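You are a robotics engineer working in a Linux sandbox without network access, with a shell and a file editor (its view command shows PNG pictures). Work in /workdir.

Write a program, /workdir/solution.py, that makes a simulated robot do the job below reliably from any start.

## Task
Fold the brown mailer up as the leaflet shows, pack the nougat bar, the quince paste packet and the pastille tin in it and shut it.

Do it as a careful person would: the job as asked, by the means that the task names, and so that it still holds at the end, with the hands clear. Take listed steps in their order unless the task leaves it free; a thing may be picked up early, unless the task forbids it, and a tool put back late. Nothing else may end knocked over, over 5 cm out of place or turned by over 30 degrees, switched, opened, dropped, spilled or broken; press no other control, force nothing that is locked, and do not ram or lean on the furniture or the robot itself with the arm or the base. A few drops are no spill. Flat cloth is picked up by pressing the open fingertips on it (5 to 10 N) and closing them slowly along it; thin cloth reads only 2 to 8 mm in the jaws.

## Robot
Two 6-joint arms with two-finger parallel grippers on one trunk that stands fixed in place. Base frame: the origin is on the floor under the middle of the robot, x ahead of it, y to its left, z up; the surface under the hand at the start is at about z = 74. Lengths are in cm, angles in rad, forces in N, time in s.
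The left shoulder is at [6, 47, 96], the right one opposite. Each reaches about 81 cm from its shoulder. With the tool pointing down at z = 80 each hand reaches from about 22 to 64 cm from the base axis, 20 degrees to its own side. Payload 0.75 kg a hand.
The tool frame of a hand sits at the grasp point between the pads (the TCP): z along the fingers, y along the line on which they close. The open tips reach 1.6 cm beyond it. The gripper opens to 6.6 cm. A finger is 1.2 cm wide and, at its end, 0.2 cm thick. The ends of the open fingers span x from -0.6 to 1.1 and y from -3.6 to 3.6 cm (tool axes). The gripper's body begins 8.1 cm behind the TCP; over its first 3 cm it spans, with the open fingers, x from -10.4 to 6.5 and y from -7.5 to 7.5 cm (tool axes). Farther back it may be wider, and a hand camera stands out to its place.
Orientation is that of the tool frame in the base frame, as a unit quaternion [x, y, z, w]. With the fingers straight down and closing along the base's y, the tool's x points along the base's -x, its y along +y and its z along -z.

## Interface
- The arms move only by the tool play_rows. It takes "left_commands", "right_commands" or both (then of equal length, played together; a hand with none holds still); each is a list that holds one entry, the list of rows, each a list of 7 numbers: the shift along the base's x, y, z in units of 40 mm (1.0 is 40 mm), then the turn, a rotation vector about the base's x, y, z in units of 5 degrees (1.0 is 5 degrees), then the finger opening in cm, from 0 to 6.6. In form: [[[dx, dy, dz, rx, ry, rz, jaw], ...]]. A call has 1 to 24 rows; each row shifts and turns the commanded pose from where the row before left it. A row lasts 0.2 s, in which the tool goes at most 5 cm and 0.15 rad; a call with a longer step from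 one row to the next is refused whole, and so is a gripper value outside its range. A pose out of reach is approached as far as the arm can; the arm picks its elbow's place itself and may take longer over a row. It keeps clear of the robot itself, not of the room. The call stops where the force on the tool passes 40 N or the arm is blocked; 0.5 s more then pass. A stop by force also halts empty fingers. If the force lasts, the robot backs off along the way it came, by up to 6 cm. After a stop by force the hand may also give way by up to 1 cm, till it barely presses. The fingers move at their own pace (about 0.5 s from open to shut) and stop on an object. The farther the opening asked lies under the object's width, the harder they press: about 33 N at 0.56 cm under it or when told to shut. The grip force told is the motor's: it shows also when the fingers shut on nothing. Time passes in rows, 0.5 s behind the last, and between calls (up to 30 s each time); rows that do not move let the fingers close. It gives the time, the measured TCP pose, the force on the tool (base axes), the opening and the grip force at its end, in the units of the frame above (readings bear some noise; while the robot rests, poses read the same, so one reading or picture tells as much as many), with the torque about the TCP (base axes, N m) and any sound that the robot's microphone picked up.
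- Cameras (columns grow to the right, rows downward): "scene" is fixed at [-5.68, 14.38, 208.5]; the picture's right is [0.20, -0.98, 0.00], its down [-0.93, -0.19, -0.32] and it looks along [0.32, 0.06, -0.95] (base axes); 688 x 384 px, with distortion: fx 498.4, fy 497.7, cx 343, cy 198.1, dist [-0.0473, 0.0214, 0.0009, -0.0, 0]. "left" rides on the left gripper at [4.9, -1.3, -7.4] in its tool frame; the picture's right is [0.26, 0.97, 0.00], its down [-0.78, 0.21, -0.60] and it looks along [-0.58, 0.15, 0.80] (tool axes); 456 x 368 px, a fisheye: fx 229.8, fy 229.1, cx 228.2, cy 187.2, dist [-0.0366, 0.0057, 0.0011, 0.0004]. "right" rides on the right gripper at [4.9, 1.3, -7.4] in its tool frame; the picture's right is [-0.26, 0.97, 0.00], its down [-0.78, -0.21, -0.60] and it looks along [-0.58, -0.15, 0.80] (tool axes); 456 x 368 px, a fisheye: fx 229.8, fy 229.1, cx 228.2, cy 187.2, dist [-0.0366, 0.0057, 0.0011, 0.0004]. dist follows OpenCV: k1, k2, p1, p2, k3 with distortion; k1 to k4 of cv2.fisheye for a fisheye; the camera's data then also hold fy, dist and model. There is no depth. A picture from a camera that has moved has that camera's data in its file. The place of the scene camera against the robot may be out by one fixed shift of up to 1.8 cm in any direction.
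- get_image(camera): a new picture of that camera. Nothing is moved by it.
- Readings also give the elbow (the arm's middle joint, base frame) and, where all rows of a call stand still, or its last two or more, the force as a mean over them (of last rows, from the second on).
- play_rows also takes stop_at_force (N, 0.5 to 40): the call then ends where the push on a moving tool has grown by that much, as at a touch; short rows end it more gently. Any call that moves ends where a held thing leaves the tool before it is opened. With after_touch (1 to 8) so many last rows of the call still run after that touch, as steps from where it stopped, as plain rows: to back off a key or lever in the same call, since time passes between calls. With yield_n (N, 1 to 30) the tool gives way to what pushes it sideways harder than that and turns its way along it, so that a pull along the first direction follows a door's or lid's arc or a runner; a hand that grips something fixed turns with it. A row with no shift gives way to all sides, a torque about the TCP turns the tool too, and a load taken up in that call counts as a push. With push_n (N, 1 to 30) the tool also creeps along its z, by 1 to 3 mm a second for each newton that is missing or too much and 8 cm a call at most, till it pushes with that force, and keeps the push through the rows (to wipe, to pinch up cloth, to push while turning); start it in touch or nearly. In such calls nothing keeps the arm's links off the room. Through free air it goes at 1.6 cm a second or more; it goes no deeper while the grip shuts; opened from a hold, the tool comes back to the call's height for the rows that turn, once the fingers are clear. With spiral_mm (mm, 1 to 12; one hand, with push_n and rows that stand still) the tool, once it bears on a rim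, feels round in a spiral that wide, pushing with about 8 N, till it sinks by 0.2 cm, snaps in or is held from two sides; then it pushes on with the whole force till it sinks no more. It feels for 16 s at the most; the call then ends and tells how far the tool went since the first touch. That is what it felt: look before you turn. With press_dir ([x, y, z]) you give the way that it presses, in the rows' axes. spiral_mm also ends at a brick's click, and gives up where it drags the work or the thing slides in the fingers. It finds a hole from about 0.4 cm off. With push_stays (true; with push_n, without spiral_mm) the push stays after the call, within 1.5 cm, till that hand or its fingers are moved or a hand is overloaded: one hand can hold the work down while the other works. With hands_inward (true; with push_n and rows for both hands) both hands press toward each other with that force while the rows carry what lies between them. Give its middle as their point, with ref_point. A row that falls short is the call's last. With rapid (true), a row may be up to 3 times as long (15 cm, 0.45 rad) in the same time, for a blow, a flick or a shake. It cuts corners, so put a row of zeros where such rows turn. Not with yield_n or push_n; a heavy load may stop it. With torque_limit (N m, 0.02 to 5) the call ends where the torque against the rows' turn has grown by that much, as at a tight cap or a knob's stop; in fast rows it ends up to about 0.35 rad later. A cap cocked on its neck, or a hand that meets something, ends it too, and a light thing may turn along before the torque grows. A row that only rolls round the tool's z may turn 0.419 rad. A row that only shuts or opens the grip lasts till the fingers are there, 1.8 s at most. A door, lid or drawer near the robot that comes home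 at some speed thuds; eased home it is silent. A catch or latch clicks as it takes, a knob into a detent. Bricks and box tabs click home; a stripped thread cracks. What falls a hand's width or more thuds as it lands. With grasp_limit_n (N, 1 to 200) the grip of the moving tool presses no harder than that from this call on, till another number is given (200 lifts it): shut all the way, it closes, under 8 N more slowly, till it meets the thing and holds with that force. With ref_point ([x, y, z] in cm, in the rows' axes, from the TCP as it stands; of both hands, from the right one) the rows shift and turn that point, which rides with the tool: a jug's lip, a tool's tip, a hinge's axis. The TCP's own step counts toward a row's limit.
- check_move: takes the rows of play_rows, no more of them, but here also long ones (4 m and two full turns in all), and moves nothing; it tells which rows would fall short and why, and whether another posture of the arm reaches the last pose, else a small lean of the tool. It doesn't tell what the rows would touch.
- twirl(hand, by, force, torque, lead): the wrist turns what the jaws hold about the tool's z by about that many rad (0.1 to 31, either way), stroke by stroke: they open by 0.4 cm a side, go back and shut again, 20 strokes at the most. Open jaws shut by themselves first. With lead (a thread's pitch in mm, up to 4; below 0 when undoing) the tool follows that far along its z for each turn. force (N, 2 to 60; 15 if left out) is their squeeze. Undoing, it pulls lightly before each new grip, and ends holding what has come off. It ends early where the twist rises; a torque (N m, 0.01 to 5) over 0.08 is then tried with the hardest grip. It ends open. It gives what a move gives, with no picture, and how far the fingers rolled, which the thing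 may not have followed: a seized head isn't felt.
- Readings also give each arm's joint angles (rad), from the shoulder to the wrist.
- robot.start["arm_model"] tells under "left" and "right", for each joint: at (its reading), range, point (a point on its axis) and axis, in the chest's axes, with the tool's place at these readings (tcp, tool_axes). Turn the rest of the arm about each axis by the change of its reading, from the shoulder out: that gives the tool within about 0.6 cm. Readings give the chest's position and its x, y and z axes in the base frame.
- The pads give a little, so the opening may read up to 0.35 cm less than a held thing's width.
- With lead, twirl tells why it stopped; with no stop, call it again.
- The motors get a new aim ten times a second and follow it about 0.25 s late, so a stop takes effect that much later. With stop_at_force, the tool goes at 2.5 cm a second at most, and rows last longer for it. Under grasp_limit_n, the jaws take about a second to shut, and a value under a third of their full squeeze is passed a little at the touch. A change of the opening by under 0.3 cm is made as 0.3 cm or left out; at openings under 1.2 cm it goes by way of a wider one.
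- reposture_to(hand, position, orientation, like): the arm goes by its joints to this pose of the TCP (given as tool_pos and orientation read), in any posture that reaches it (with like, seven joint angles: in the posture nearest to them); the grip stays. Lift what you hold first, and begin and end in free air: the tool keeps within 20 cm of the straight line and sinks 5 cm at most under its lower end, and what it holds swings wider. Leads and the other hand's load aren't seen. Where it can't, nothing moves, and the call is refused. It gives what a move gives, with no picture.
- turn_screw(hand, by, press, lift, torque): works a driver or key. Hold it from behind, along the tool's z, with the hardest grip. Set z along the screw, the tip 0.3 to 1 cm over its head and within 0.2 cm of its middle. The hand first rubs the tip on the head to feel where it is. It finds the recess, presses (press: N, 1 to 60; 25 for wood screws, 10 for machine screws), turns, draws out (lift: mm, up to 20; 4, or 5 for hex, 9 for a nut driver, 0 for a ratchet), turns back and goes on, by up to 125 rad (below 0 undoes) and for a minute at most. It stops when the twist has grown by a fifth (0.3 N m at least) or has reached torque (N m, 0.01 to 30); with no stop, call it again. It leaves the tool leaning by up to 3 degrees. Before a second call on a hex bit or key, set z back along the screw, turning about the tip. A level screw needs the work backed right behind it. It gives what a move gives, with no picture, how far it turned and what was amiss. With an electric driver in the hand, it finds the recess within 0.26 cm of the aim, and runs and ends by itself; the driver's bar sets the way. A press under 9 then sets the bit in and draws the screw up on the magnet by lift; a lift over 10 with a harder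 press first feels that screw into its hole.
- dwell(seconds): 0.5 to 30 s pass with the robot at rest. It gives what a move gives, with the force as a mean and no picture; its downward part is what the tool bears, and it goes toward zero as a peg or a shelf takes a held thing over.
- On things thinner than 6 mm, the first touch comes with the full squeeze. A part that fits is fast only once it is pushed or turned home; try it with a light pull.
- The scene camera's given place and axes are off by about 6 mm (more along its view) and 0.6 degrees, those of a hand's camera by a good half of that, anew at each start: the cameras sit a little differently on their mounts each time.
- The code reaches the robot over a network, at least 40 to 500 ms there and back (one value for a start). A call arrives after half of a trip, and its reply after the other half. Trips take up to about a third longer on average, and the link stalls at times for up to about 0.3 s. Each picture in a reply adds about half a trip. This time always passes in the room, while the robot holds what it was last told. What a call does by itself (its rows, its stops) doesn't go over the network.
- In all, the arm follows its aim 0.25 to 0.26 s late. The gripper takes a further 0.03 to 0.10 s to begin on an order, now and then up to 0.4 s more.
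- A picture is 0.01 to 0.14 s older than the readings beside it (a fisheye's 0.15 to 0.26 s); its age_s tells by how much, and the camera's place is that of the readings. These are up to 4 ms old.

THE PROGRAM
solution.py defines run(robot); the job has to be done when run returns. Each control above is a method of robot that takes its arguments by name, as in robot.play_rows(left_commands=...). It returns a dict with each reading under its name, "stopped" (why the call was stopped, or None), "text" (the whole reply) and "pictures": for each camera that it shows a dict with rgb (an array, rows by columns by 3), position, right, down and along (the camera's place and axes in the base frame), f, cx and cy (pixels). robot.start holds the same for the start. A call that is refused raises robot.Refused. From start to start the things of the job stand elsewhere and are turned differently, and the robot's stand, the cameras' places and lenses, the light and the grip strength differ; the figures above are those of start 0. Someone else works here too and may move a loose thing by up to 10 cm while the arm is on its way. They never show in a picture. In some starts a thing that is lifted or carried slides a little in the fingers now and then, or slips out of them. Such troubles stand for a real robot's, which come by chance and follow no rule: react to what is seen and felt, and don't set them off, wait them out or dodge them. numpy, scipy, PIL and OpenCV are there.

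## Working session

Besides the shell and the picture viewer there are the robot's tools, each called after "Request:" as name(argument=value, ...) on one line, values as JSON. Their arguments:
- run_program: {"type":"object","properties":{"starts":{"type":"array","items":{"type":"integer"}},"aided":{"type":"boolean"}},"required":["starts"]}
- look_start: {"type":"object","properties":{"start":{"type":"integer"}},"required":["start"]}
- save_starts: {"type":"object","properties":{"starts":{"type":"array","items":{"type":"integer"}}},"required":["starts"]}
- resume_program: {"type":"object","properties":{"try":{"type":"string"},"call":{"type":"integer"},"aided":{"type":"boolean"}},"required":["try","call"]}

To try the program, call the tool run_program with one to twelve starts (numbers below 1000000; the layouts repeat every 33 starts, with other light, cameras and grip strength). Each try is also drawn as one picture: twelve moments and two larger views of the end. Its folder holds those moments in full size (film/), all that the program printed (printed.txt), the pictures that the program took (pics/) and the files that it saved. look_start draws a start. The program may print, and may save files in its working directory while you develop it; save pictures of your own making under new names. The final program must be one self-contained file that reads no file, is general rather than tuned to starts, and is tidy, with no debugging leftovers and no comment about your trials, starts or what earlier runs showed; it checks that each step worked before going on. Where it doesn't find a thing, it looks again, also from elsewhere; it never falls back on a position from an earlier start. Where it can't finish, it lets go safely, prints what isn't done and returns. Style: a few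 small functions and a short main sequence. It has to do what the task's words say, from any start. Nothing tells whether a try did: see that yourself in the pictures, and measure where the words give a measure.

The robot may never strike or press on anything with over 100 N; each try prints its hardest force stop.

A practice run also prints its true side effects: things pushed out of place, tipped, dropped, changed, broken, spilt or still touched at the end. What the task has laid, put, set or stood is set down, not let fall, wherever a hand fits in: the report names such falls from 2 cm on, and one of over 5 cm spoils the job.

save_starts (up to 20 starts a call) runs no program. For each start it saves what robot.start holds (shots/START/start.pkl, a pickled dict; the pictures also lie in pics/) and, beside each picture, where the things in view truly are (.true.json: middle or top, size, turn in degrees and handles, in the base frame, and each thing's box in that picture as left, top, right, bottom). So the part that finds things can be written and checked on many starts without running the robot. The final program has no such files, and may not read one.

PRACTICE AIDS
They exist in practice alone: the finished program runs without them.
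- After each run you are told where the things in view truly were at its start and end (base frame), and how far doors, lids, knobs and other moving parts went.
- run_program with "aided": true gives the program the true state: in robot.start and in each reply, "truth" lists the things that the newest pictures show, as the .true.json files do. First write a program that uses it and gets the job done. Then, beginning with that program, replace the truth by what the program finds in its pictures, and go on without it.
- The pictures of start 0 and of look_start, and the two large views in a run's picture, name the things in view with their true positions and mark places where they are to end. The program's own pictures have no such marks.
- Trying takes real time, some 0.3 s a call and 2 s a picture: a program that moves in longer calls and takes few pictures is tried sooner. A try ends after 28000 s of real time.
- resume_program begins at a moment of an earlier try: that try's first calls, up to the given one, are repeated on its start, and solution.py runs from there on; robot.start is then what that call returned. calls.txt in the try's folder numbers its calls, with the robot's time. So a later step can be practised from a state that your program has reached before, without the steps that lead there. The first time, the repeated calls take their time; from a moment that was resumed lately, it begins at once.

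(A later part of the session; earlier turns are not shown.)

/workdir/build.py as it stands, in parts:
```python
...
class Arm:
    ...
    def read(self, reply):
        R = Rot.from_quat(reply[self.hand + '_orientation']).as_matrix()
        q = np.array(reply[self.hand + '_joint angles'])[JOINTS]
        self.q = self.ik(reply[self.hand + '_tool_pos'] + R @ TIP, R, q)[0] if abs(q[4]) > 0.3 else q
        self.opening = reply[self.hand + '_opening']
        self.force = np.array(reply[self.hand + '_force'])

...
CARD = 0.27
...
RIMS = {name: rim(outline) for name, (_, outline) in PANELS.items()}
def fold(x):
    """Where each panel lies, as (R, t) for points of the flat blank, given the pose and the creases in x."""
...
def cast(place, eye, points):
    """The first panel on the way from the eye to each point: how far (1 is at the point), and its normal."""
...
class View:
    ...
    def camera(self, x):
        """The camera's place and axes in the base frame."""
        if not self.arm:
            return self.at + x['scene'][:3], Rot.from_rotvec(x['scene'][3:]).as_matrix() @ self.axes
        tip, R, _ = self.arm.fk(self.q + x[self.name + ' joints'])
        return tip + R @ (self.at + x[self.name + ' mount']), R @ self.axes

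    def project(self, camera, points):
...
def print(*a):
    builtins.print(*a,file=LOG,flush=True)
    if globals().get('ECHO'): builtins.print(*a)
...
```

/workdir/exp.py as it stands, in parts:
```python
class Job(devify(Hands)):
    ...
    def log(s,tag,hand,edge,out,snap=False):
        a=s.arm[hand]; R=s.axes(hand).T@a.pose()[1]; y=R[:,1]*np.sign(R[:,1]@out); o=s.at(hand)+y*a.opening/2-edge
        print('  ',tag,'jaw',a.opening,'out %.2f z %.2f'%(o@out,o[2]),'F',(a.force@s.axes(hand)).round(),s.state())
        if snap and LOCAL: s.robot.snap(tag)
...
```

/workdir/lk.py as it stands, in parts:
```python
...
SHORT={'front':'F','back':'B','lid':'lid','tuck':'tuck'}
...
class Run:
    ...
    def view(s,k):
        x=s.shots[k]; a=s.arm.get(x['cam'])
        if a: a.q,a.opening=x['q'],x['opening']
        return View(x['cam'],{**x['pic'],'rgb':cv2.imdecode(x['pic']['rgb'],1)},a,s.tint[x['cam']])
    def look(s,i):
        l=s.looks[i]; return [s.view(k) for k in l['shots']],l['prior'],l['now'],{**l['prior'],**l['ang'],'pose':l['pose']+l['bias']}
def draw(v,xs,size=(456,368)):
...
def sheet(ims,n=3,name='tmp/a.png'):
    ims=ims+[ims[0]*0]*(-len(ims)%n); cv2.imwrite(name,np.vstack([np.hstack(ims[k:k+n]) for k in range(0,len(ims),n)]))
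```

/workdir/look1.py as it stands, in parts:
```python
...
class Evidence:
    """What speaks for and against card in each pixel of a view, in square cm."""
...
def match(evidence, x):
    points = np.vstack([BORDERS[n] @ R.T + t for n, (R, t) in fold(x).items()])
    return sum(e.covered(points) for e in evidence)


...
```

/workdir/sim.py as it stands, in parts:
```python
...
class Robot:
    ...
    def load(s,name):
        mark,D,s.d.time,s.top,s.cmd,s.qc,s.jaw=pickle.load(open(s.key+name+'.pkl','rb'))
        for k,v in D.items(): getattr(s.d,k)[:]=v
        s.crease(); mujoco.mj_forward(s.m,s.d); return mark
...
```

View /workdir/tmp/a.png

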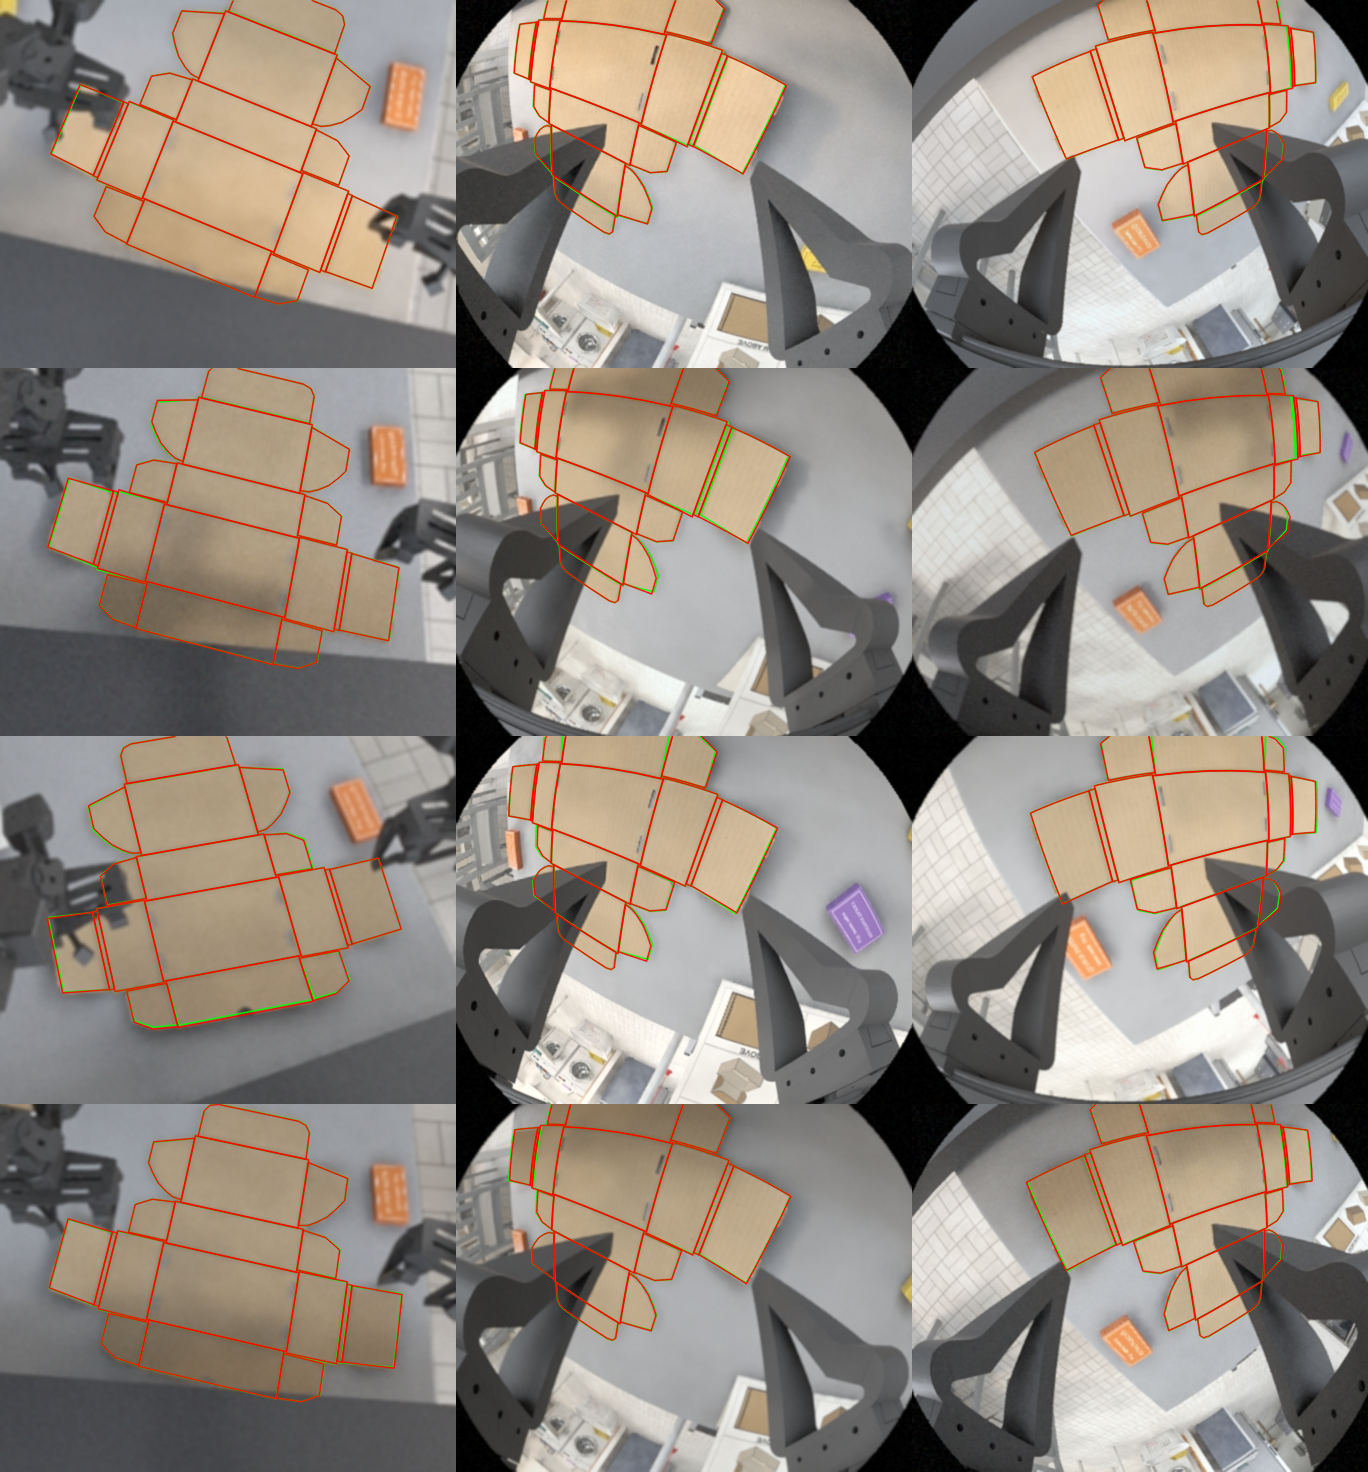

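```bash
cd /workdir; python - <<'E'
exec(open('lk.py').read())
A=[a for k in (0,1) for a in pickle.load(open(f'tmp/ev{k}.pkl','rb'))]
A=[a for a in A if 'right back ear' in a['now'] or 'left back ear' in a['now']]
for a in A:
    print(a['run'],a['i'],' '.join(f"{SHORT[k]} {a['prior'][k]:.0f}>{a['T'][k]:.0f}: {a['z'][k]:.0f}" for k in a['now']))
ims=[]
for a in A:
    if abs(a['T']['right front ear']-85)>10 or a['run']=='042_start18':
        r=Run(a['run']); V,prior,now,T=r.look(a['i']); ims+=[draw(v,[{**T,'hide':1}]) for v in V[1:]]
sheet(ims[:12],4)
E
```

```text
041_start0 20 Rfe -36>-36: -37 Rbe -0>86: 89
041_start0 22 Rfe -36>-36: -37 Rbe 86>86: 89
041_start0 24 Rfe -36>-36: -36 Rbe 86>86: 89
041_start0 26 Rfe -36>-36: -36 Rbe 86>86: 88
042_start18 17 Rfe -19>3: 85 Rbe -1>87: 92
042_start18 20 Rfe 3>3: 0 Rbe 86>86: 91
042_start18 23 Rfe 3>89: 22 Rbe 86>86: 91
042_start18 33 Lfe -18>81: 84 Lbe 0>85: 85
042_start20 18 Rfe -14>90: 85 Rbe -1>89: 93
042_start20 28 Lfe -14>82: 85 Lbe -1>84: 84
042_start22 21 Rfe -19>90: 86 Rbe -1>88: 85
042_start22 31 Lfe -19>85: 84 Lbe -1>86: 84
042_start24 18 Rfe -13>84: 84 Rbe -1>89: 87
042_start24 26 Lfe -13>82: 84 Lbe -1>84: 85
042_start27 17 Rfe -19>9: 85 Rbe -1>87: 86
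042_start27 20 Rfe 9>93: 26 Rbe 87>87: 87
042_start27 30 Lfe -19>84: 85 Lbe -1>86: 85
041_start15 18 Rfe -37>-40: -37 Rbe -1>89: 89
041_start15 20 Rfe -40>-40: -37 Rbe 89>89: 92
041_start15 22 Rfe -40>-40: -38 Rbe 89>89: 92
041_start15 24 Rfe -40>-40: -39 Rbe 89>89: 92
041_start6 22 Rfe -11>-11: -11 Rbe 2>3: 1
041_start6 24 Rfe -11>-11: -12 Rbe 3>3: 2
041_start6 26 Rfe -11>-11: -11 Rbe 3>3: 1
041_start6 28 Rfe -11>-11: -11 Rbe 3>3: 1
041_start9 19 Rfe -10>-10: -9 Rbe 3>3: 3
041_start9 21 Rfe -10>-10: -10 Rbe 3>3: 2
041_start9 23 Rfe -10>-10: -10 Rbe 3>3: 2
041_start9 25 Rfe -10>-10: -9 Rbe 3>3: 2
042_start17 21 Rfe -24>88: 86 Rbe -1>84: 89
042_start17 29 Lfe -24>84: 84 Lbe -1>86: 85
042_start19 24 Rfe -20>81: 84 Rbe -0>86: 86
042_start19 34 Lfe -20>84: 84 Lbe -0>84: 85
042_start21 18 Rfe -15>90: 85 Rbe -1>89: 91
042_start21 28 Lfe -15>82: 2 Lbe -0>84: 85
042_start23 24 Rfe -17>90: 85 Rbe -1>88: 89
042_start23 32 Lfe -17>83: 84 Lbe -1>85: 85
042_start25 21 Rfe -16>3: 85 Rbe -1>91: 93
042_start25 24 Rfe 3>9: 4 Rbe 91>91: 92
042_start25 27 Rfe 9>90: 27 Rbe 91>91: 95
042_start25 37 Lfe -16>84: 0 Lbe -1>86: 86
042_start28 17 Rfe -16>3: 85 Rbe -1>90: 87
042_start28 20 Rfe 3>92: 88 Rbe 90>90: 86
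042_start28 30 Lfe -14>84: 84 Lbe 0>85: 85
```

View /workdir/tmp/a.png

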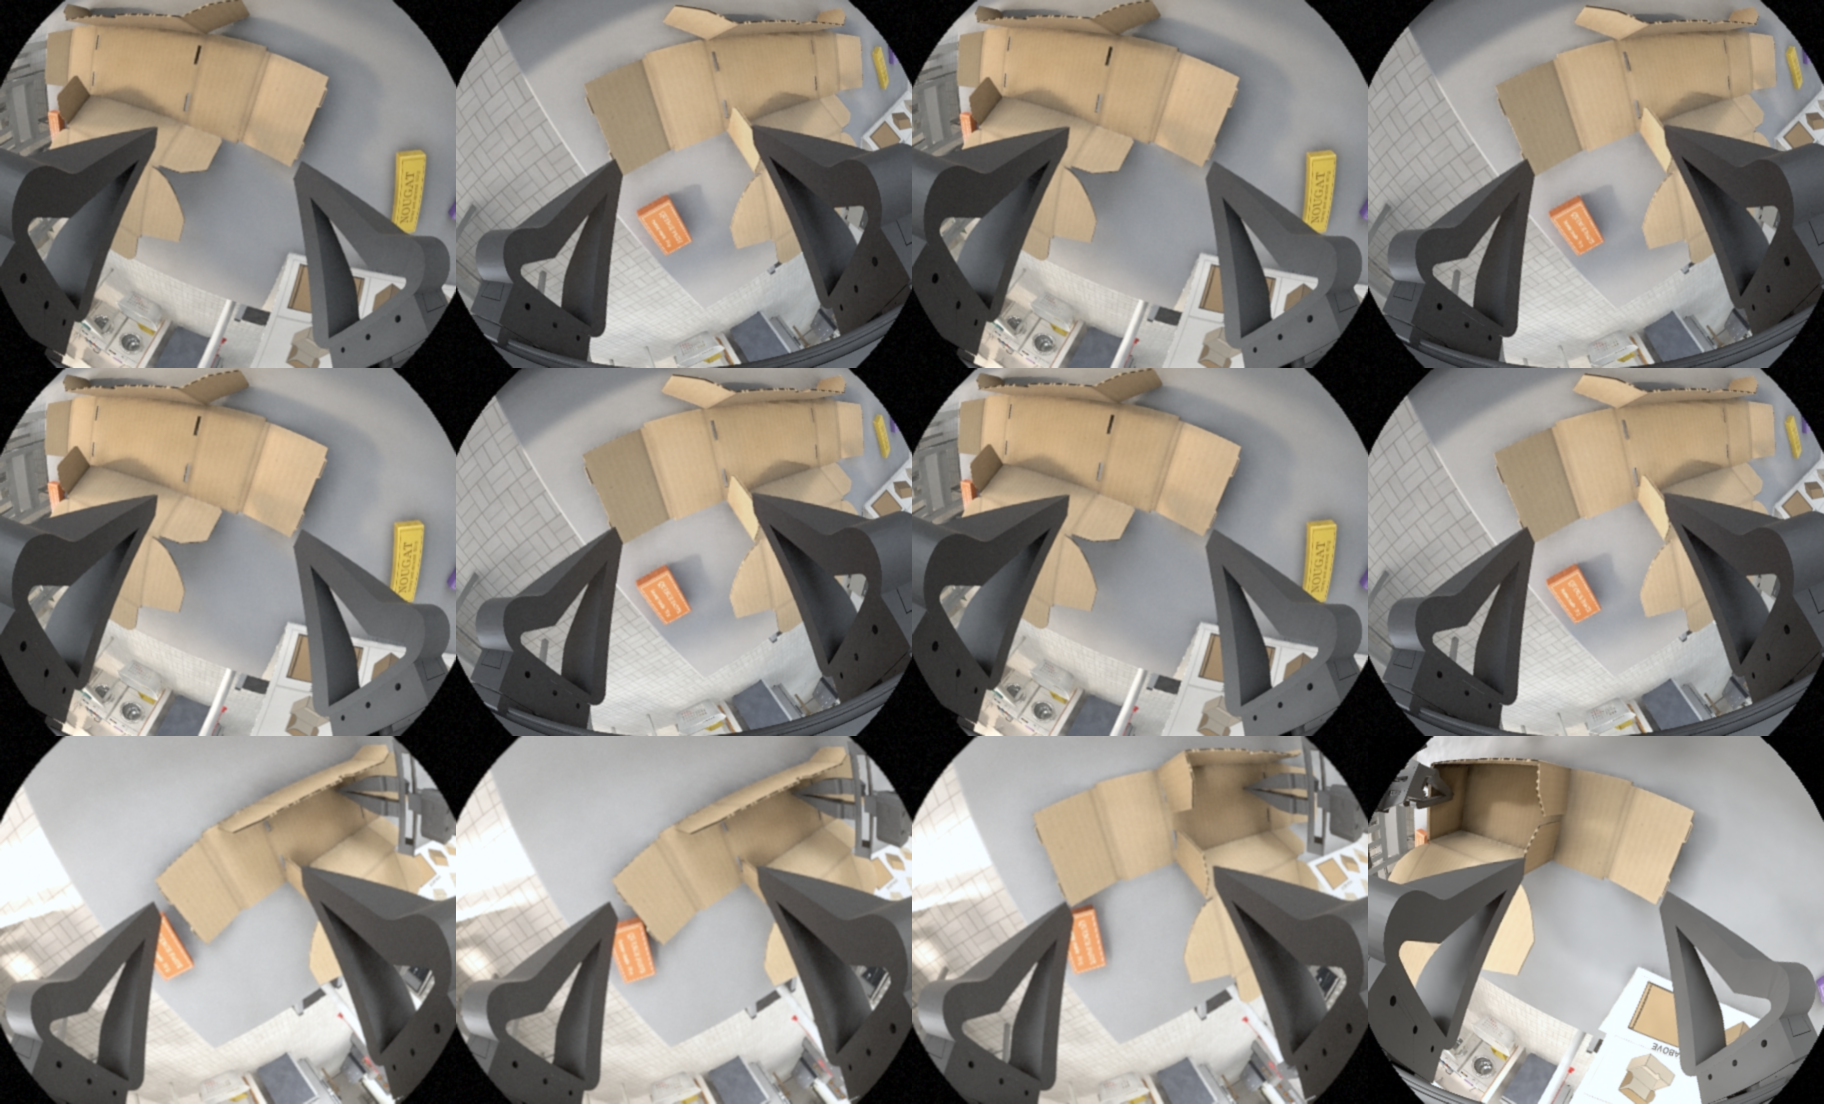

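```bash
cd /workdir; for s in 18 25 27 28 19 20 22; do echo "## $s"; awk '/== right/{p=1} /raise the right/{p=0} p' runs/042_start$s/log.txt | grep -v -E 'look|TEXT' | cut -c1-120 | head -14; grep -E "^out.*F=|^front max" runs/042_start$s/log.txt | tail -4 | head -3 | cut -c1-100; done
```

```text
## 18
== right 191 297
-- fold the right ears 0 297
steady 0.0 l F [-9. 11. 18.]  
ear r  Rbe=169 B=66
ear r e [ 0.4 -0.  -0.6] box[ -1.7  -1.4 -14.1] Rbe=87 Rfe=2 F=89
out r  
fold the right ears: not far enough
-- fold the right ears 1 328
  drag 1.08 {'left': (14, 0), 'right': (14, 0)} [ 40.4    3.37  74.   -79.94]
steady 0.0 l F [-4.  5. 17.]  
  STOP stopped in row 19 (right hand): the force on the tool passed its limit at 43 N (the readin
ear r box[ -1.8  -1.5 -13.4] Rfe=21 F=96
out r  Rfe=3 F=89
fold the right ears: not far enough
out r  F=16
front max 155 r e [-0.6 -0.7  0.5] F [ 2. -5. 16.]  Rfe=-28 F=147 Lfe=-28
out r e [-0.4  0.1  0.5]  Rfe=-19 F=89 Lfe=-19
## 25
== right 225 395
-- fold the right ears 0 395
  drag 1.08 {'left': (14, 0), 'right': (14, 0)} [ 38.09   0.85  74.   -96.9 ]
steady 0.0 l F [-8.  8. 18.]  
ear r  Rbe=172 B=64
ear r e [ 0.2 -0.  -0.7] box[ -1.9  -1.3 -15.5] Rbe=91 Rfe=3 F=88
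out r  
fold the right ears: not far enough
-- fold the right ears 1 443
  drag 1.08 {'left': (14, 0), 'right': (14, 0)} [ 40.42   2.73  74.   -77.71]
steady 0.0 l F [-10.  12.  18.]  
ear r e [ 0.4 -0.2 -0.9] box[ -1.7  -1.3 -13.9] Rfe=8
out r  
fold the right ears: not far enough
out r e [0.1 0.  0.4]  F=29
front max 153 r e [-0.4 -1.1  0.3] F [ 3. -9. 15.]  Rfe=-25 F=146 Lfe=-25
out r e [-0.2 -0.1  0.6]  Rfe=-16 F=88 Lfe=-16
## 27
== right 204 394
-- fold the right ears 0 394
steady 0.0 l F [-11.  12.  17.]  
ear r  Rbe=164 B=57
  STOP stopped in row 20 (right hand): the force on the tool passed its limit at 40 N (the readin
ear r box[ -1.7  -1.5 -13.9] Rfe=20 Ri=15 F=96 Rbe=87
out r  Rfe=9 F=89 B=60
fold the right ears: not far enough
-- fold the right ears 1 433
  drag 1.08 {'left': (14, 0), 'right': (14, 0)} [ 39.77   1.62  74.   -80.24]
steady 0.0 l F [-14.  13.  18.]  
ear r e [ 0.4  0.1 -0.4]  Rfe=172 F=77
out r  Rfe=93
front max 155 r e [-0.7 -0.8  0.8] F [ 3. -9. 16.]  Rfe=-27 F=146 Lfe=-27
out r e [-0.1 -0.   0.7]  Rfe=-19 F=89 Lfe=-19
out r  Rfe=9 F=89 B=60
## 28
== right 196 323
-- fold the right ears 0 323
steady 0.0 l F [-4.  6. 26.]  
ear r  Rbe=172 B=69
  STOP stopped in row 19 (right hand): the force on the tool passed its limit at 40 N (the readin
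ear r box[ -1.9  -1.3 -14.3] Rbe=90 Rfe=19 F=97
  LOST [-0.07  0.82  0.    0.39]
out r  Rfe=3 F=88
fold the right ears: not far enough
-- fold the right ears 1 358
  drag 1.08 {'left': (14, 0), 'right': (14, 0)} [ 40.05   2.57  74.   -81.89]
steady 0.0 l F [-7.  8. 18.]  lid=-45
ear r e [0.7 1.5 0. ] F [-1. 14. -4.] box[-0.8 -0.6 -6.9] Rfe=172 F=69
out r  Rfe=92
out r  F=16
front max 153 r e [-0.3 -1.   0.4] F [ 0. -7. 17.]  Rfe=-26 Lfe=-26 F=146
out r e [-0.3  0.1  0.7]  Rfe=-16 Lfe=-16 F=88
## 19
== right 241 364
-- fold the right ears 0 364
  drag 1.08 {'left': (14, 0), 'right': (14, 0)} [ 39.24   1.22  74.   -97.45]
steady 0.0 l F [-13.  15.  19.]  
ear r box[ 0.1 -0.4 -0.3] Rbe=167 B=64
ear r e [ 0.3  0.5 -0.6] box[ 0.1 -0.5 -0.3] Rfe=158 F=85 Rbe=86
out r box[ 0.  -0.4 -0.4] Rfe=81
out r e [ 0.2 -0.2  0.5]  F=16
front max 155 r e [-0.5 -1.   0.1] F [ 3. -8. 16.] box[-0.2 -0.4  0.2] Rfe=-28 F=147 Lfe=-28
out r e [-0.4  0.2  0.9]  Rfe=-20 F=89 Lfe=-20
## 20
== right 202 312
-- fold the right ears 0 312
steady 0.0 l F [-8. 11. 18.]  
ear r  Rbe=172 B=61
ear r e [ 0.1  0.3 -0.4] box[-0.2 -0.5 -1. ] Rfe=172 Rbe=89
out r e [0.  0.4 0.2]  Rfe=90
out r  F=16
front max 153 r e [-0.2 -0.8  0.4] F [ 1. -5. 14.]  Rfe=-24 F=146 Lfe=-24
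out r e [-0.1 -0.1  0.7]  Rfe=-14 F=88 Lfe=-14
## 22
== right 227 402
-- fold the right ears 0 402
  drag 1.08 {'left': (14, 0), 'right': (14, 0)} [ 38.42   1.26  74.   -95.77]
steady 0.0 l F [-2.  3. 20.]  
ear r e [ 0.  -0.2 -0.5]  B=60 Rbe=166
ear r e [ 0.5  0.2 -0.5]  Rfe=171 Rbe=88
out r e [-0.   0.4  0.4]  Rfe=90
out r  F=32
front max 153 r e [-0.5 -0.9  0.4] F [ 4. -8. 15.]  F=147 Rfe=-28 Lfe=-28
out r e [-0.4  0.1  0.8]  F=89 Rfe=-19 Lfe=-19
```

```bash
cd /workdir; python - <<'E'
exec(open('lk.py').read())
ims=[]
for run in ('042_start18','042_start25','042_start27','042_start28','042_start19','042_start20'):
    r=Run(run); ks=[k for k,s in enumerate(r.shots) if s['tag']=='ear' and s['cam']=='scene'][:2]
    for k in ks[1:]:
        s=r.shots[k]; m=s['truth']['brown mailer']; print(run,round(s['t']),m['tilt'],{SHORT[k]:v for k,v in s['ang'].items() if k in('front','back','right outer','right top','right inner','right front ear','left outer')})
        ims.append(draw(r.view(k),[{**s['x'],'hide':1}]))
    k=[k for k,s in enumerate(r.shots) if s['tag']=='ear' and s['cam']=='scene'][0]; s=r.shots[k]
    print('   before',{SHORT[k]:v for k,v in s['ang'].items() if k in('front','back','right outer','right top','right inner','right front ear','left outer')},s['x']['front'],s['x']['pose'])
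sheet(ims)
E
```

```text
042_start18 322 0 {'Rt': 0.8, 'Ri': 17.8, 'Ro': 0.0, 'Rfe': 2.5, 'B': 66.6, 'Lo': 0.2, 'F': 89.1}
   before {'Rt': 0.5, 'Ri': 17.8, 'Ro': 0.1, 'Rfe': -18.6, 'B': 66.3, 'Lo': 0.1, 'F': 83.0} 83.0 [ 38.7   1.9  74.  -94. ]
042_start25 435 0 {'Ro': 0.0, 'Rt': 0.7, 'B': 62.8, 'Ri': 17.9, 'Rfe': 3.0, 'F': 88.5, 'Lo': 0.2}
   before {'Ro': 0.0, 'Rt': -0.1, 'B': 64.4, 'Ri': 18.5, 'Rfe': -16.0, 'F': 78.9, 'Lo': 0.0} 78.9 [ 38.6   1.4  74.  -92.4]
042_start27 425 0 {'Rfe': 20.2, 'Ro': -0.0, 'Rt': 0.7, 'Ri': 15.2, 'F': 96.3, 'B': 58.5, 'Lo': 0.1}
   before {'Rfe': -19.0, 'Ro': 0.1, 'Rt': -0.9, 'Ri': 18.7, 'F': 79.9, 'B': 57.3, 'Lo': 0.0} 79.9 [ 39.1   1.7  74.  -94.2]
042_start28 350 0 {'Ri': 17.2, 'Rt': 0.7, 'Ro': -0.0, 'B': 67.5, 'Rfe': 18.9, 'F': 96.9, 'Lo': 0.2}
   before {'Ri': 18.4, 'Rt': -0.2, 'Ro': 0.0, 'B': 68.8, 'Rfe': -15.6, 'F': 78.6, 'Lo': 0.0} 78.6 [ 39.1   2.   74.  -95.2]
042_start19 398 0 {'Ro': 0.0, 'Rfe': 158.2, 'Rt': 0.2, 'F': 85.2, 'Ri': 18.3, 'B': 63.9, 'Lo': 0.0}
   before {'Ro': 0.0, 'Rfe': -20.3, 'Rt': 0.2, 'F': 78.3, 'Ri': 18.3, 'B': 64.0, 'Lo': 0.0} 78.3 [ 39.    1.   74.  -94.3]
042_start20 337 0 {'Ro': 0.0, 'Rfe': 172.0, 'Rt': 0.2, 'F': 77.2, 'B': 60.2, 'Ri': 18.4, 'Lo': 0.0}
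   before {'Ro': 0.0, 'Rfe': -13.7, 'Rt': 0.1, 'F': 76.7, 'B': 60.9, 'Ri': 18.4, 'Lo': 0.0} 76.7 [ 38.4   1.1  74.  -95.2]
```

View /workdir/tmp/a.png

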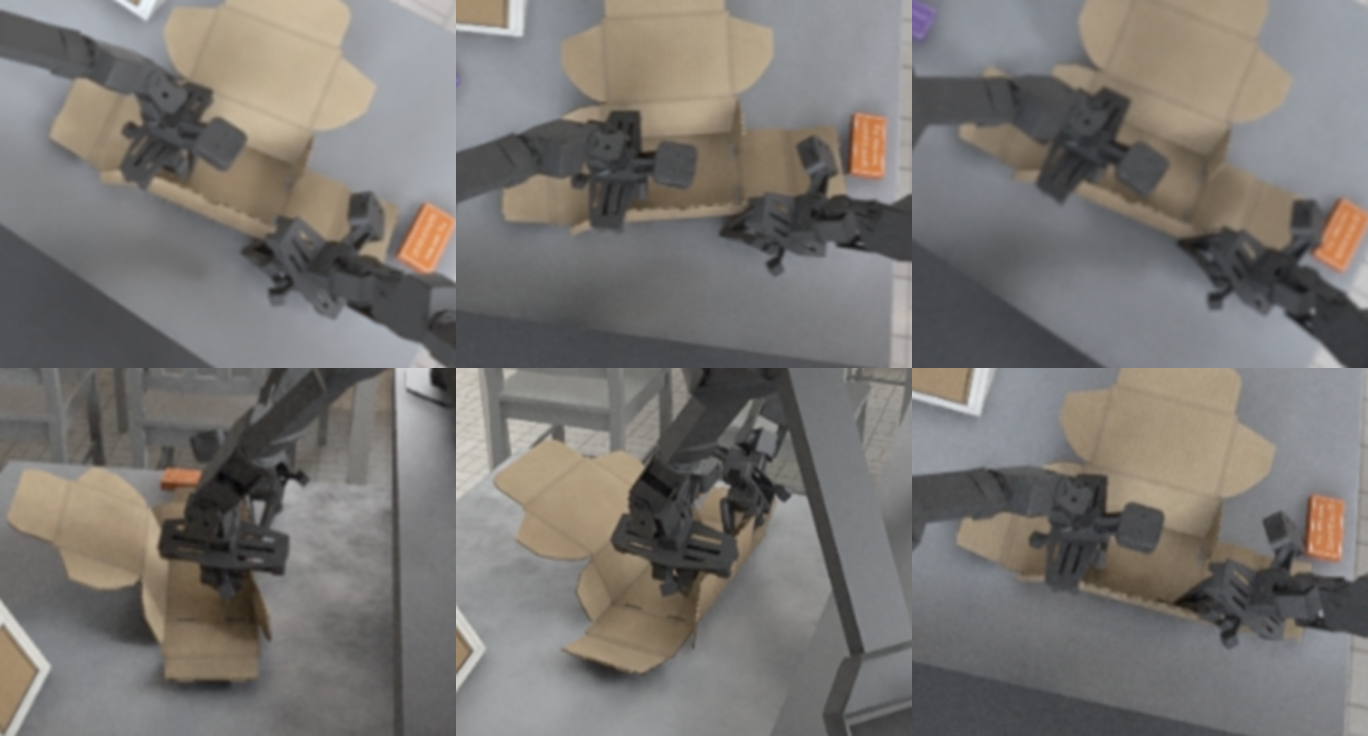

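```bash
cd /workdir; cat > tmp/t1.py <<'E'
exec(open('lk.py').read()); exec(open('look1.py').read())
A=[a for k in (0,1) for a in pickle.load(open(f'tmp/ev{k}.pkl','rb'))]
A=[a for a in A if ('right back ear' in a['now'] or 'left back ear' in a['now']) and a['run'][2]=='2']
def lines(v):
    L=np.log(v.light+15); card=cv2.dilate(((v.warm>0.075)&(v.warm<0.3)).astype(np.uint8),np.ones((3,3)))
    g=np.hypot(cv2.Sobel(L,-1,1,0),cv2.Sobel(L,-1,0,1))/8
    return (np.minimum(cv2.GaussianBlur(g,(0,0),1.0)/0.02,1)*card).astype(np.float32)
def traced(v,m,x,name):
    place,cam=fold(x),v.camera(x); R,t=place[name]; P,N=RIMS[name]; keep=(N@N[0]<0.9); P=(P[keep]+(0,0,CARD/2))@R.T+t
    far,_=cast({k:p for k,p in place.items() if k!=name},cam[0],P); seen=(1-far)*np.linalg.norm(P-cam[0],axis=1)<0.5
    px=v.project(cam,P).astype(np.float32); val=cv2.remap(m,px[None,:,0],px[None,:,1],cv2.INTER_LINEAR)[0]
    return (val-0.35)[seen].sum()*0.5
ims=[]; plots=[]
for a in A:
    r=Run(a['run']); V,prior,now,T=r.look(a['i']); x=a['z']; E=[Evidence(v,x) for v in V]; M=[lines(v) for v in V]; out=''
    for k in now:
        ang=np.arange(-40,125,4); s=np.array([match(E,{**x,k:q}) for q in ang]); e=np.array([[traced(v,m,{**x,k:q},k) for q in ang] for v,m in zip(V,M)])
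        tot=s-s.max()+2*e[1:].sum(0); b=ang[tot.argmax()]; other=tot[abs(ang-b)>25].max()
        out+=f" {SHORT[k]} T{T[k]:.0f} edge {ang[e[1:].sum(0).argmax()]} tot {b} margin {tot.max()-other:.1f} |"
    print(a['run'],a['i'],out)
    if len(ims)<12 and a['run'][-2:] in('18','27','21','25'):
        V[1].rgb=np.dstack([M[1]*255]*3); ims.append(draw(V[1],[{**x,'hide':1}]))
sheet(ims,4)
E
python - < tmp/t1.py
```

```text
042_start18 17  Rfe T3 edge 0 tot 0 margin 4.4 | Rbe T87 edge 68 tot 68 margin 1.4 |
042_start18 20  Rfe T3 edge 0 tot 0 margin 4.7 | Rbe T86 edge 68 tot 72 margin 0.9 |
042_start18 23  Rfe T89 edge 88 tot 88 margin 5.9 | Rbe T86 edge 84 tot 88 margin 5.7 |
042_start18 33  Lfe T81 edge 80 tot 80 margin 4.9 | Lbe T85 edge 84 tot 84 margin 3.1 |
042_start20 18  Rfe T90 edge 88 tot 88 margin 6.6 | Rbe T89 edge 64 tot 80 margin 6.4 |
042_start20 28  Lfe T82 edge 84 tot 84 margin 2.7 | Lbe T84 edge 80 tot 80 margin 2.9 |
042_start22 21  Rfe T90 edge 88 tot 88 margin 5.2 | Rbe T88 edge 84 tot 84 margin 5.7 |
042_start22 31  Lfe T85 edge 88 tot 88 margin 2.1 | Lbe T86 edge 80 tot 80 margin 3.4 |
042_start24 18  Rfe T84 edge 80 tot 80 margin 4.0 | Rbe T89 edge 88 tot 88 margin 4.3 |
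042_start24 26  Lfe T82 edge 80 tot 80 margin 3.0 | Lbe T84 edge 64 tot 80 margin 3.1 |
042_start27 17  Rfe T9 edge 12 tot 12 margin 3.9 | Rbe T87 edge 84 tot 84 margin 15.0 |
042_start27 20  Rfe T93 edge 92 tot 92 margin 5.8 | Rbe T87 edge 84 tot 84 margin 13.2 |
042_start27 30  Lfe T84 edge 80 tot 80 margin 3.9 | Lbe T86 edge 88 tot 88 margin 5.4 |
042_start17 21  Rfe T88 edge 84 tot 84 margin 6.0 | Rbe T84 edge 88 tot 88 margin 14.5 |
042_start17 29  Lfe T84 edge 84 tot 84 margin 4.6 | Lbe T86 edge 84 tot 84 margin 4.7 |
042_start19 24  Rfe T81 edge 76 tot 76 margin 8.7 | Rbe T86 edge 84 tot 84 margin 6.9 |
042_start19 34  Lfe T84 edge 84 tot 84 margin 5.0 | Lbe T84 edge 84 tot 84 margin 5.8 |
042_start21 18  Rfe T90 edge 88 tot 88 margin 4.1 | Rbe T89 edge 88 tot 88 margin 8.0 |
042_start21 28  Lfe T82 edge 80 tot 80 margin 3.7 | Lbe T84 edge 84 tot 84 margin 5.2 |
042_start23 24  Rfe T90 edge 84 tot 84 margin 6.7 | Rbe T88 edge 84 tot 88 margin 6.7 |
042_start23 32  Lfe T83 edge 80 tot 80 margin 4.4 | Lbe T85 edge 80 tot 84 margin 5.8 |
042_start25 21  Rfe T3 edge 4 tot 4 margin 6.3 | Rbe T91 edge 68 tot 72 margin 7.8 |
042_start25 24  Rfe T9 edge 8 tot 8 margin 6.8 | Rbe T91 edge 68 tot 68 margin 7.2 |
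042_start25 27  Rfe T90 edge 88 tot 88 margin 5.9 | Rbe T91 edge 88 tot 92 margin 9.0 |
042_start25 37  Lfe T84 edge 84 tot 84 margin 3.9 | Lbe T86 edge 84 tot 84 margin 1.2 |
042_start28 17  Rfe T3 edge 0 tot 4 margin 5.4 | Rbe T90 edge 68 tot 68 margin 5.6 |
042_start28 20  Rfe T92 edge 92 tot 92 margin 5.1 | Rbe T90 edge 72 tot 72 margin 10.1 |
042_start28 30  Lfe T84 edge 80 tot 80 margin 3.6 | Lbe T85 edge 80 tot 80 margin 6.3 |
```

View /workdir/tmp/a.png

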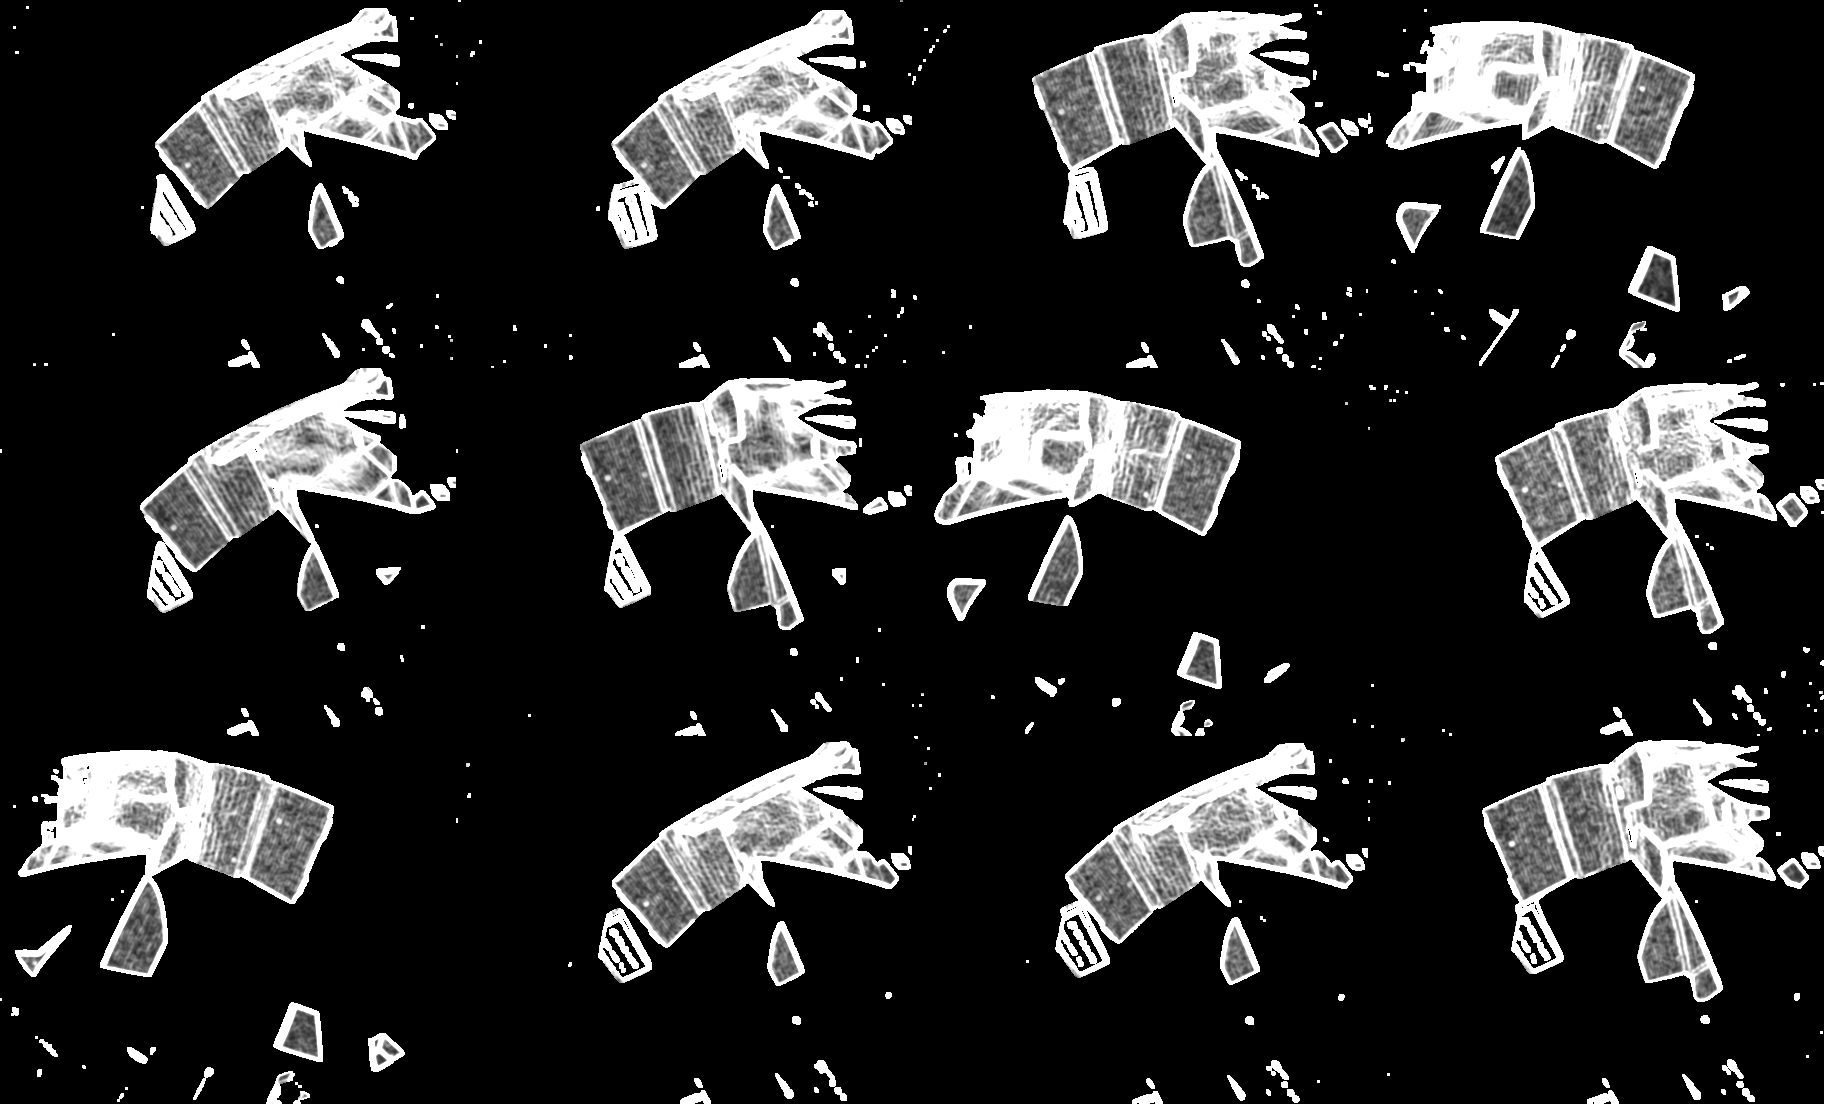

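```bash
cd /workdir; cat > tmp/t1.py <<'E'
exec(open('lk.py').read()); exec(open('look1.py').read())
A=[a for k in (0,1) for a in pickle.load(open(f'tmp/ev{k}.pkl','rb'))]
A=[a for a in A if ('right back ear' in a['now'] or 'left back ear' in a['now'])]
def lines(v,kind,c,s):
    L=np.log(v.light+15); card=((v.warm>0.06)&(v.warm<0.3)).astype(np.uint8)
    g=np.hypot(cv2.Sobel(L,-1,1,0),cv2.Sobel(L,-1,0,1))/8 if kind=='g' else np.abs(L-cv2.GaussianBlur(L,(0,0),2))
    return cv2.GaussianBlur(np.minimum(g/c,1).astype(np.float32)*card,(0,0),s)
def pts(v,x,name):
    place,cam=fold(x),v.camera(x); R,t=place[name]; P,N=RIMS[name]; keep=(N@N[0]<0.9); P=(P[keep]+(0,0,CARD/2))@R.T+t
    far,_=cast({k:p for k,p in place.items() if k!=name},cam[0],P); seen=(1-far)*np.linalg.norm(P-cam[0],axis=1)<0.5
    return v.project(cam,P).astype(np.float32),seen
var=[(k,c,s,b,w) for k,c in (('g',.03),('g',.05),('g',.08),('d',.02),('d',.04),('d',.07)) for s in (1,1.8) for b in (.2,.35) for w in (2,4)]; res={v:[] for v in var}
ang=np.arange(-45,125,4)
for a in A:
    r=Run(a['run']); V,prior,now,T=r.look(a['i']); x=a['z']; E=[Evidence(v,x) for v in V]; M={key:[lines(v,*key) for v in V[1:]] for key in {v[:3] for v in var}}
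    for k in now:
        s=np.array([match(E,{**x,k:q}) for q in ang]); P=[[pts(v,{**x,k:q},k) for v in V[1:]] for q in ang]
        for key in var:
            e=np.array([sum((cv2.remap(m,px[None,:,0],px[None,:,1],cv2.INTER_LINEAR)[0]-key[3])[seen].sum()*.5 for m,(px,seen) in zip(M[key[:3]],p)) for p in P])
            tot=s+key[4]*e; good=abs(ang-T[k])<25; res[key].append((ang[tot.argmax()]-T[k],(tot[good].max()-tot[~good].max())/key[4]))
for key,v in res.items():
    v=np.array(v); print(key,'err',np.percentile(v[:,0],[0,5,50,95,100]),'margin',np.percentile(v[:,1],[0,5,25,50]))
E
python - < tmp/t1.py
```

```text
('g', 0.03, 1, 0.2, 2) err [-26.6  -8.7  -0.7   2.7   3.3] margin [-0.2  1.6  3.4  4.3]
('g', 0.03, 1, 0.2, 4) err [-26.6 -17.6  -1.    2.7   3.3] margin [-0.2  1.5  3.2  4.3]
('g', 0.03, 1, 0.35, 2) err [-26.6  -8.7  -0.7   2.7   3.3] margin [-0.2  1.6  3.4  4.3]
('g', 0.03, 1, 0.35, 4) err [-26.6 -17.6  -1.    2.7   3.3] margin [-0.2  1.5  3.2  4.3]
('g', 0.03, 1.8, 0.2, 2) err [-20.4  -5.8  -0.3   2.7   3.3] margin [0.4 1.6 2.9 3.7]
('g', 0.03, 1.8, 0.2, 4) err [-20.4 -15.6  -0.7   2.7   3.3] margin [0.5 1.4 2.9 3.6]
('g', 0.03, 1.8, 0.35, 2) err [-20.4  -5.8  -0.3   2.7   3.3] margin [0.4 1.6 2.9 3.7]
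('g', 0.03, 1.8, 0.35, 4) err [-20.4 -15.6  -0.7   2.7   3.3] margin [0.5 1.4 2.9 3.6]
('g', 0.05, 1, 0.2, 2) err [-26.6  -6.1  -0.8   2.7   3.3] margin [-0.4  2.2  4.5  5.4]
('g', 0.05, 1, 0.2, 4) err [-26.6 -13.6  -1.1   2.7   3.3] margin [-0.4  2.5  4.4  5.1]
('g', 0.05, 1, 0.35, 2) err [-26.6  -6.1  -0.8   2.7   3.3] margin [-0.4  2.2  4.5  5.4]
('g', 0.05, 1, 0.35, 4) err [-26.6 -13.6  -1.1   2.7   3.3] margin [-0.4  2.5  4.4  5.1]
('g', 0.05, 1.8, 0.2, 2) err [-20.4  -5.8  -0.4   2.7   3.7] margin [0.4 2.2 3.7 4.6]
('g', 0.05, 1.8, 0.2, 4) err [-20.4 -13.   -0.7   2.7   3.7] margin [0.4 2.2 3.6 4.5]
('g', 0.05, 1.8, 0.35, 2) err [-20.4  -5.8  -0.4   2.7   3.7] margin [0.4 2.2 3.7 4.6]
('g', 0.05, 1.8, 0.35, 4) err [-20.4 -13.   -0.7   2.7   3.7] margin [0.4 2.2 3.6 4.5]
('g', 0.08, 1, 0.2, 2) err [-26.6  -4.1  -0.5   2.7   3.7] margin [-0.3  1.7  4.5  5.6]
('g', 0.08, 1, 0.2, 4) err [-26.6  -4.3  -0.7   2.7   3.7] margin [-0.2  1.5  4.3  5.4]
('g', 0.08, 1, 0.35, 2) err [-26.6  -4.1  -0.5   2.7   3.7] margin [-0.3  1.7  4.5  5.6]
('g', 0.08, 1, 0.35, 4) err [-26.6  -4.3  -0.7   2.7   3.7] margin [-0.2  1.5  4.3  5.4]
('g', 0.08, 1.8, 0.2, 2) err [-18.7  -4.1  -0.4   2.7   4.4] margin [0.5 1.6 3.6 4.6]
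('g', 0.08, 1.8, 0.2, 4) err [-20.4  -8.1  -0.5   2.7   3.7] margin [0.6 1.5 3.6 4.5]
('g', 0.08, 1.8, 0.35, 2) err [-18.7  -4.1  -0.3   2.7   4.4] margin [0.5 1.6 3.6 4.6]
('g', 0.08, 1.8, 0.35, 4) err [-20.4  -8.1  -0.5   2.7   3.7] margin [0.6 1.5 3.6 4.5]
('d', 0.02, 1, 0.2, 2) err [-20.4 -13.6  -0.5   3.1   7.7] margin [0.6 2.1 4.  5. ]
('d', 0.02, 1, 0.2, 4) err [-24.3 -15.6  -0.6   3.3   7.7] margin [0.3 2.1 3.9 4.9]
('d', 0.02, 1, 0.35, 2) err [-20.4 -13.6  -0.5   3.1   7.7] margin [0.6 2.1 4.  5. ]
('d', 0.02, 1, 0.35, 4) err [-24.3 -15.6  -0.6   3.3   7.7] margin [0.3 2.1 3.9 4.9]
('d', 0.02, 1.8, 0.2, 2) err [-20.4 -12.7  -0.4   3.1   7.7] margin [0.6 2.1 3.6 4.7]
('d', 0.02, 1.8, 0.2, 4) err [-20.4 -14.2  -0.4   3.3   7.7] margin [0.6 2.1 3.6 4.5]
('d', 0.02, 1.8, 0.35, 2) err [-20.4 -12.7  -0.4   3.1   7.7] margin [0.6 2.1 3.6 4.7]
('d', 0.02, 1.8, 0.35, 4) err [-20.4 -14.2  -0.4   3.3   7.7] margin [0.6 2.1 3.6 4.5]
('d', 0.04, 1, 0.2, 2) err [-20.4  -9.1  -0.4   3.3   4.6] margin [0.9 2.1 4.8 5.9]
('d', 0.04, 1, 0.2, 4) err [-20.4 -13.6  -0.5   3.6   4.4] margin [0.7 2.1 4.7 5.8]
('d', 0.04, 1, 0.35, 2) err [-20.4  -9.1  -0.4   3.3   4.6] margin [0.9 2.1 4.8 5.9]
('d', 0.04, 1, 0.35, 4) err [-20.4 -13.6  -0.5   3.6   4.4] margin [0.7 2.1 4.7 5.8]
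('d', 0.04, 1.8, 0.2, 2) err [-20.4  -6.   -0.4   3.2   7.7] margin [0.7 2.1 4.3 5.3]
('d', 0.04, 1.8, 0.2, 4) err [-20.4 -13.   -0.4   3.3   7.7] margin [0.7 2.  4.1 5.2]
('d', 0.04, 1.8, 0.35, 2) err [-20.4  -6.   -0.4   3.2   7.7] margin [0.7 2.1 4.3 5.3]
('d', 0.04, 1.8, 0.35, 4) err [-20.4 -13.   -0.4   3.3   7.7] margin [0.7 2.  4.1 5.1]
('d', 0.07, 1, 0.2, 2) err [-20.4  -8.7  -0.4   3.3   7.7] margin [0.6 1.8 4.1 5.5]
('d', 0.07, 1, 0.2, 4) err [-20.4 -13.   -0.4   3.3   7.7] margin [0.5 1.8 4.1 5.3]
('d', 0.07, 1, 0.35, 2) err [-20.4  -8.7  -0.4   3.3   7.7] margin [0.6 1.8 4.1 5.5]
('d', 0.07, 1, 0.35, 4) err [-20.4 -13.   -0.4   3.3   7.7] margin [0.5 1.8 4.1 5.3]
('d', 0.07, 1.8, 0.2, 2) err [-20.3  -6.   -0.2   3.3   7.7] margin [0.6 1.7 3.7 4.7]
('d', 0.07, 1.8, 0.2, 4) err [-20.3 -13.   -0.2   3.3   7.7] margin [0.3 1.7 3.7 4.6]
('d', 0.07, 1.8, 0.35, 2) err [-20.3  -6.   -0.2   3.3   7.7] margin [0.6 1.7 3.7 4.7]
('d', 0.07, 1.8, 0.35, 4) err [-20.3 -13.   -0.2   3.3   7.7] margin [0.3 1.7 3.7 4.6]
```

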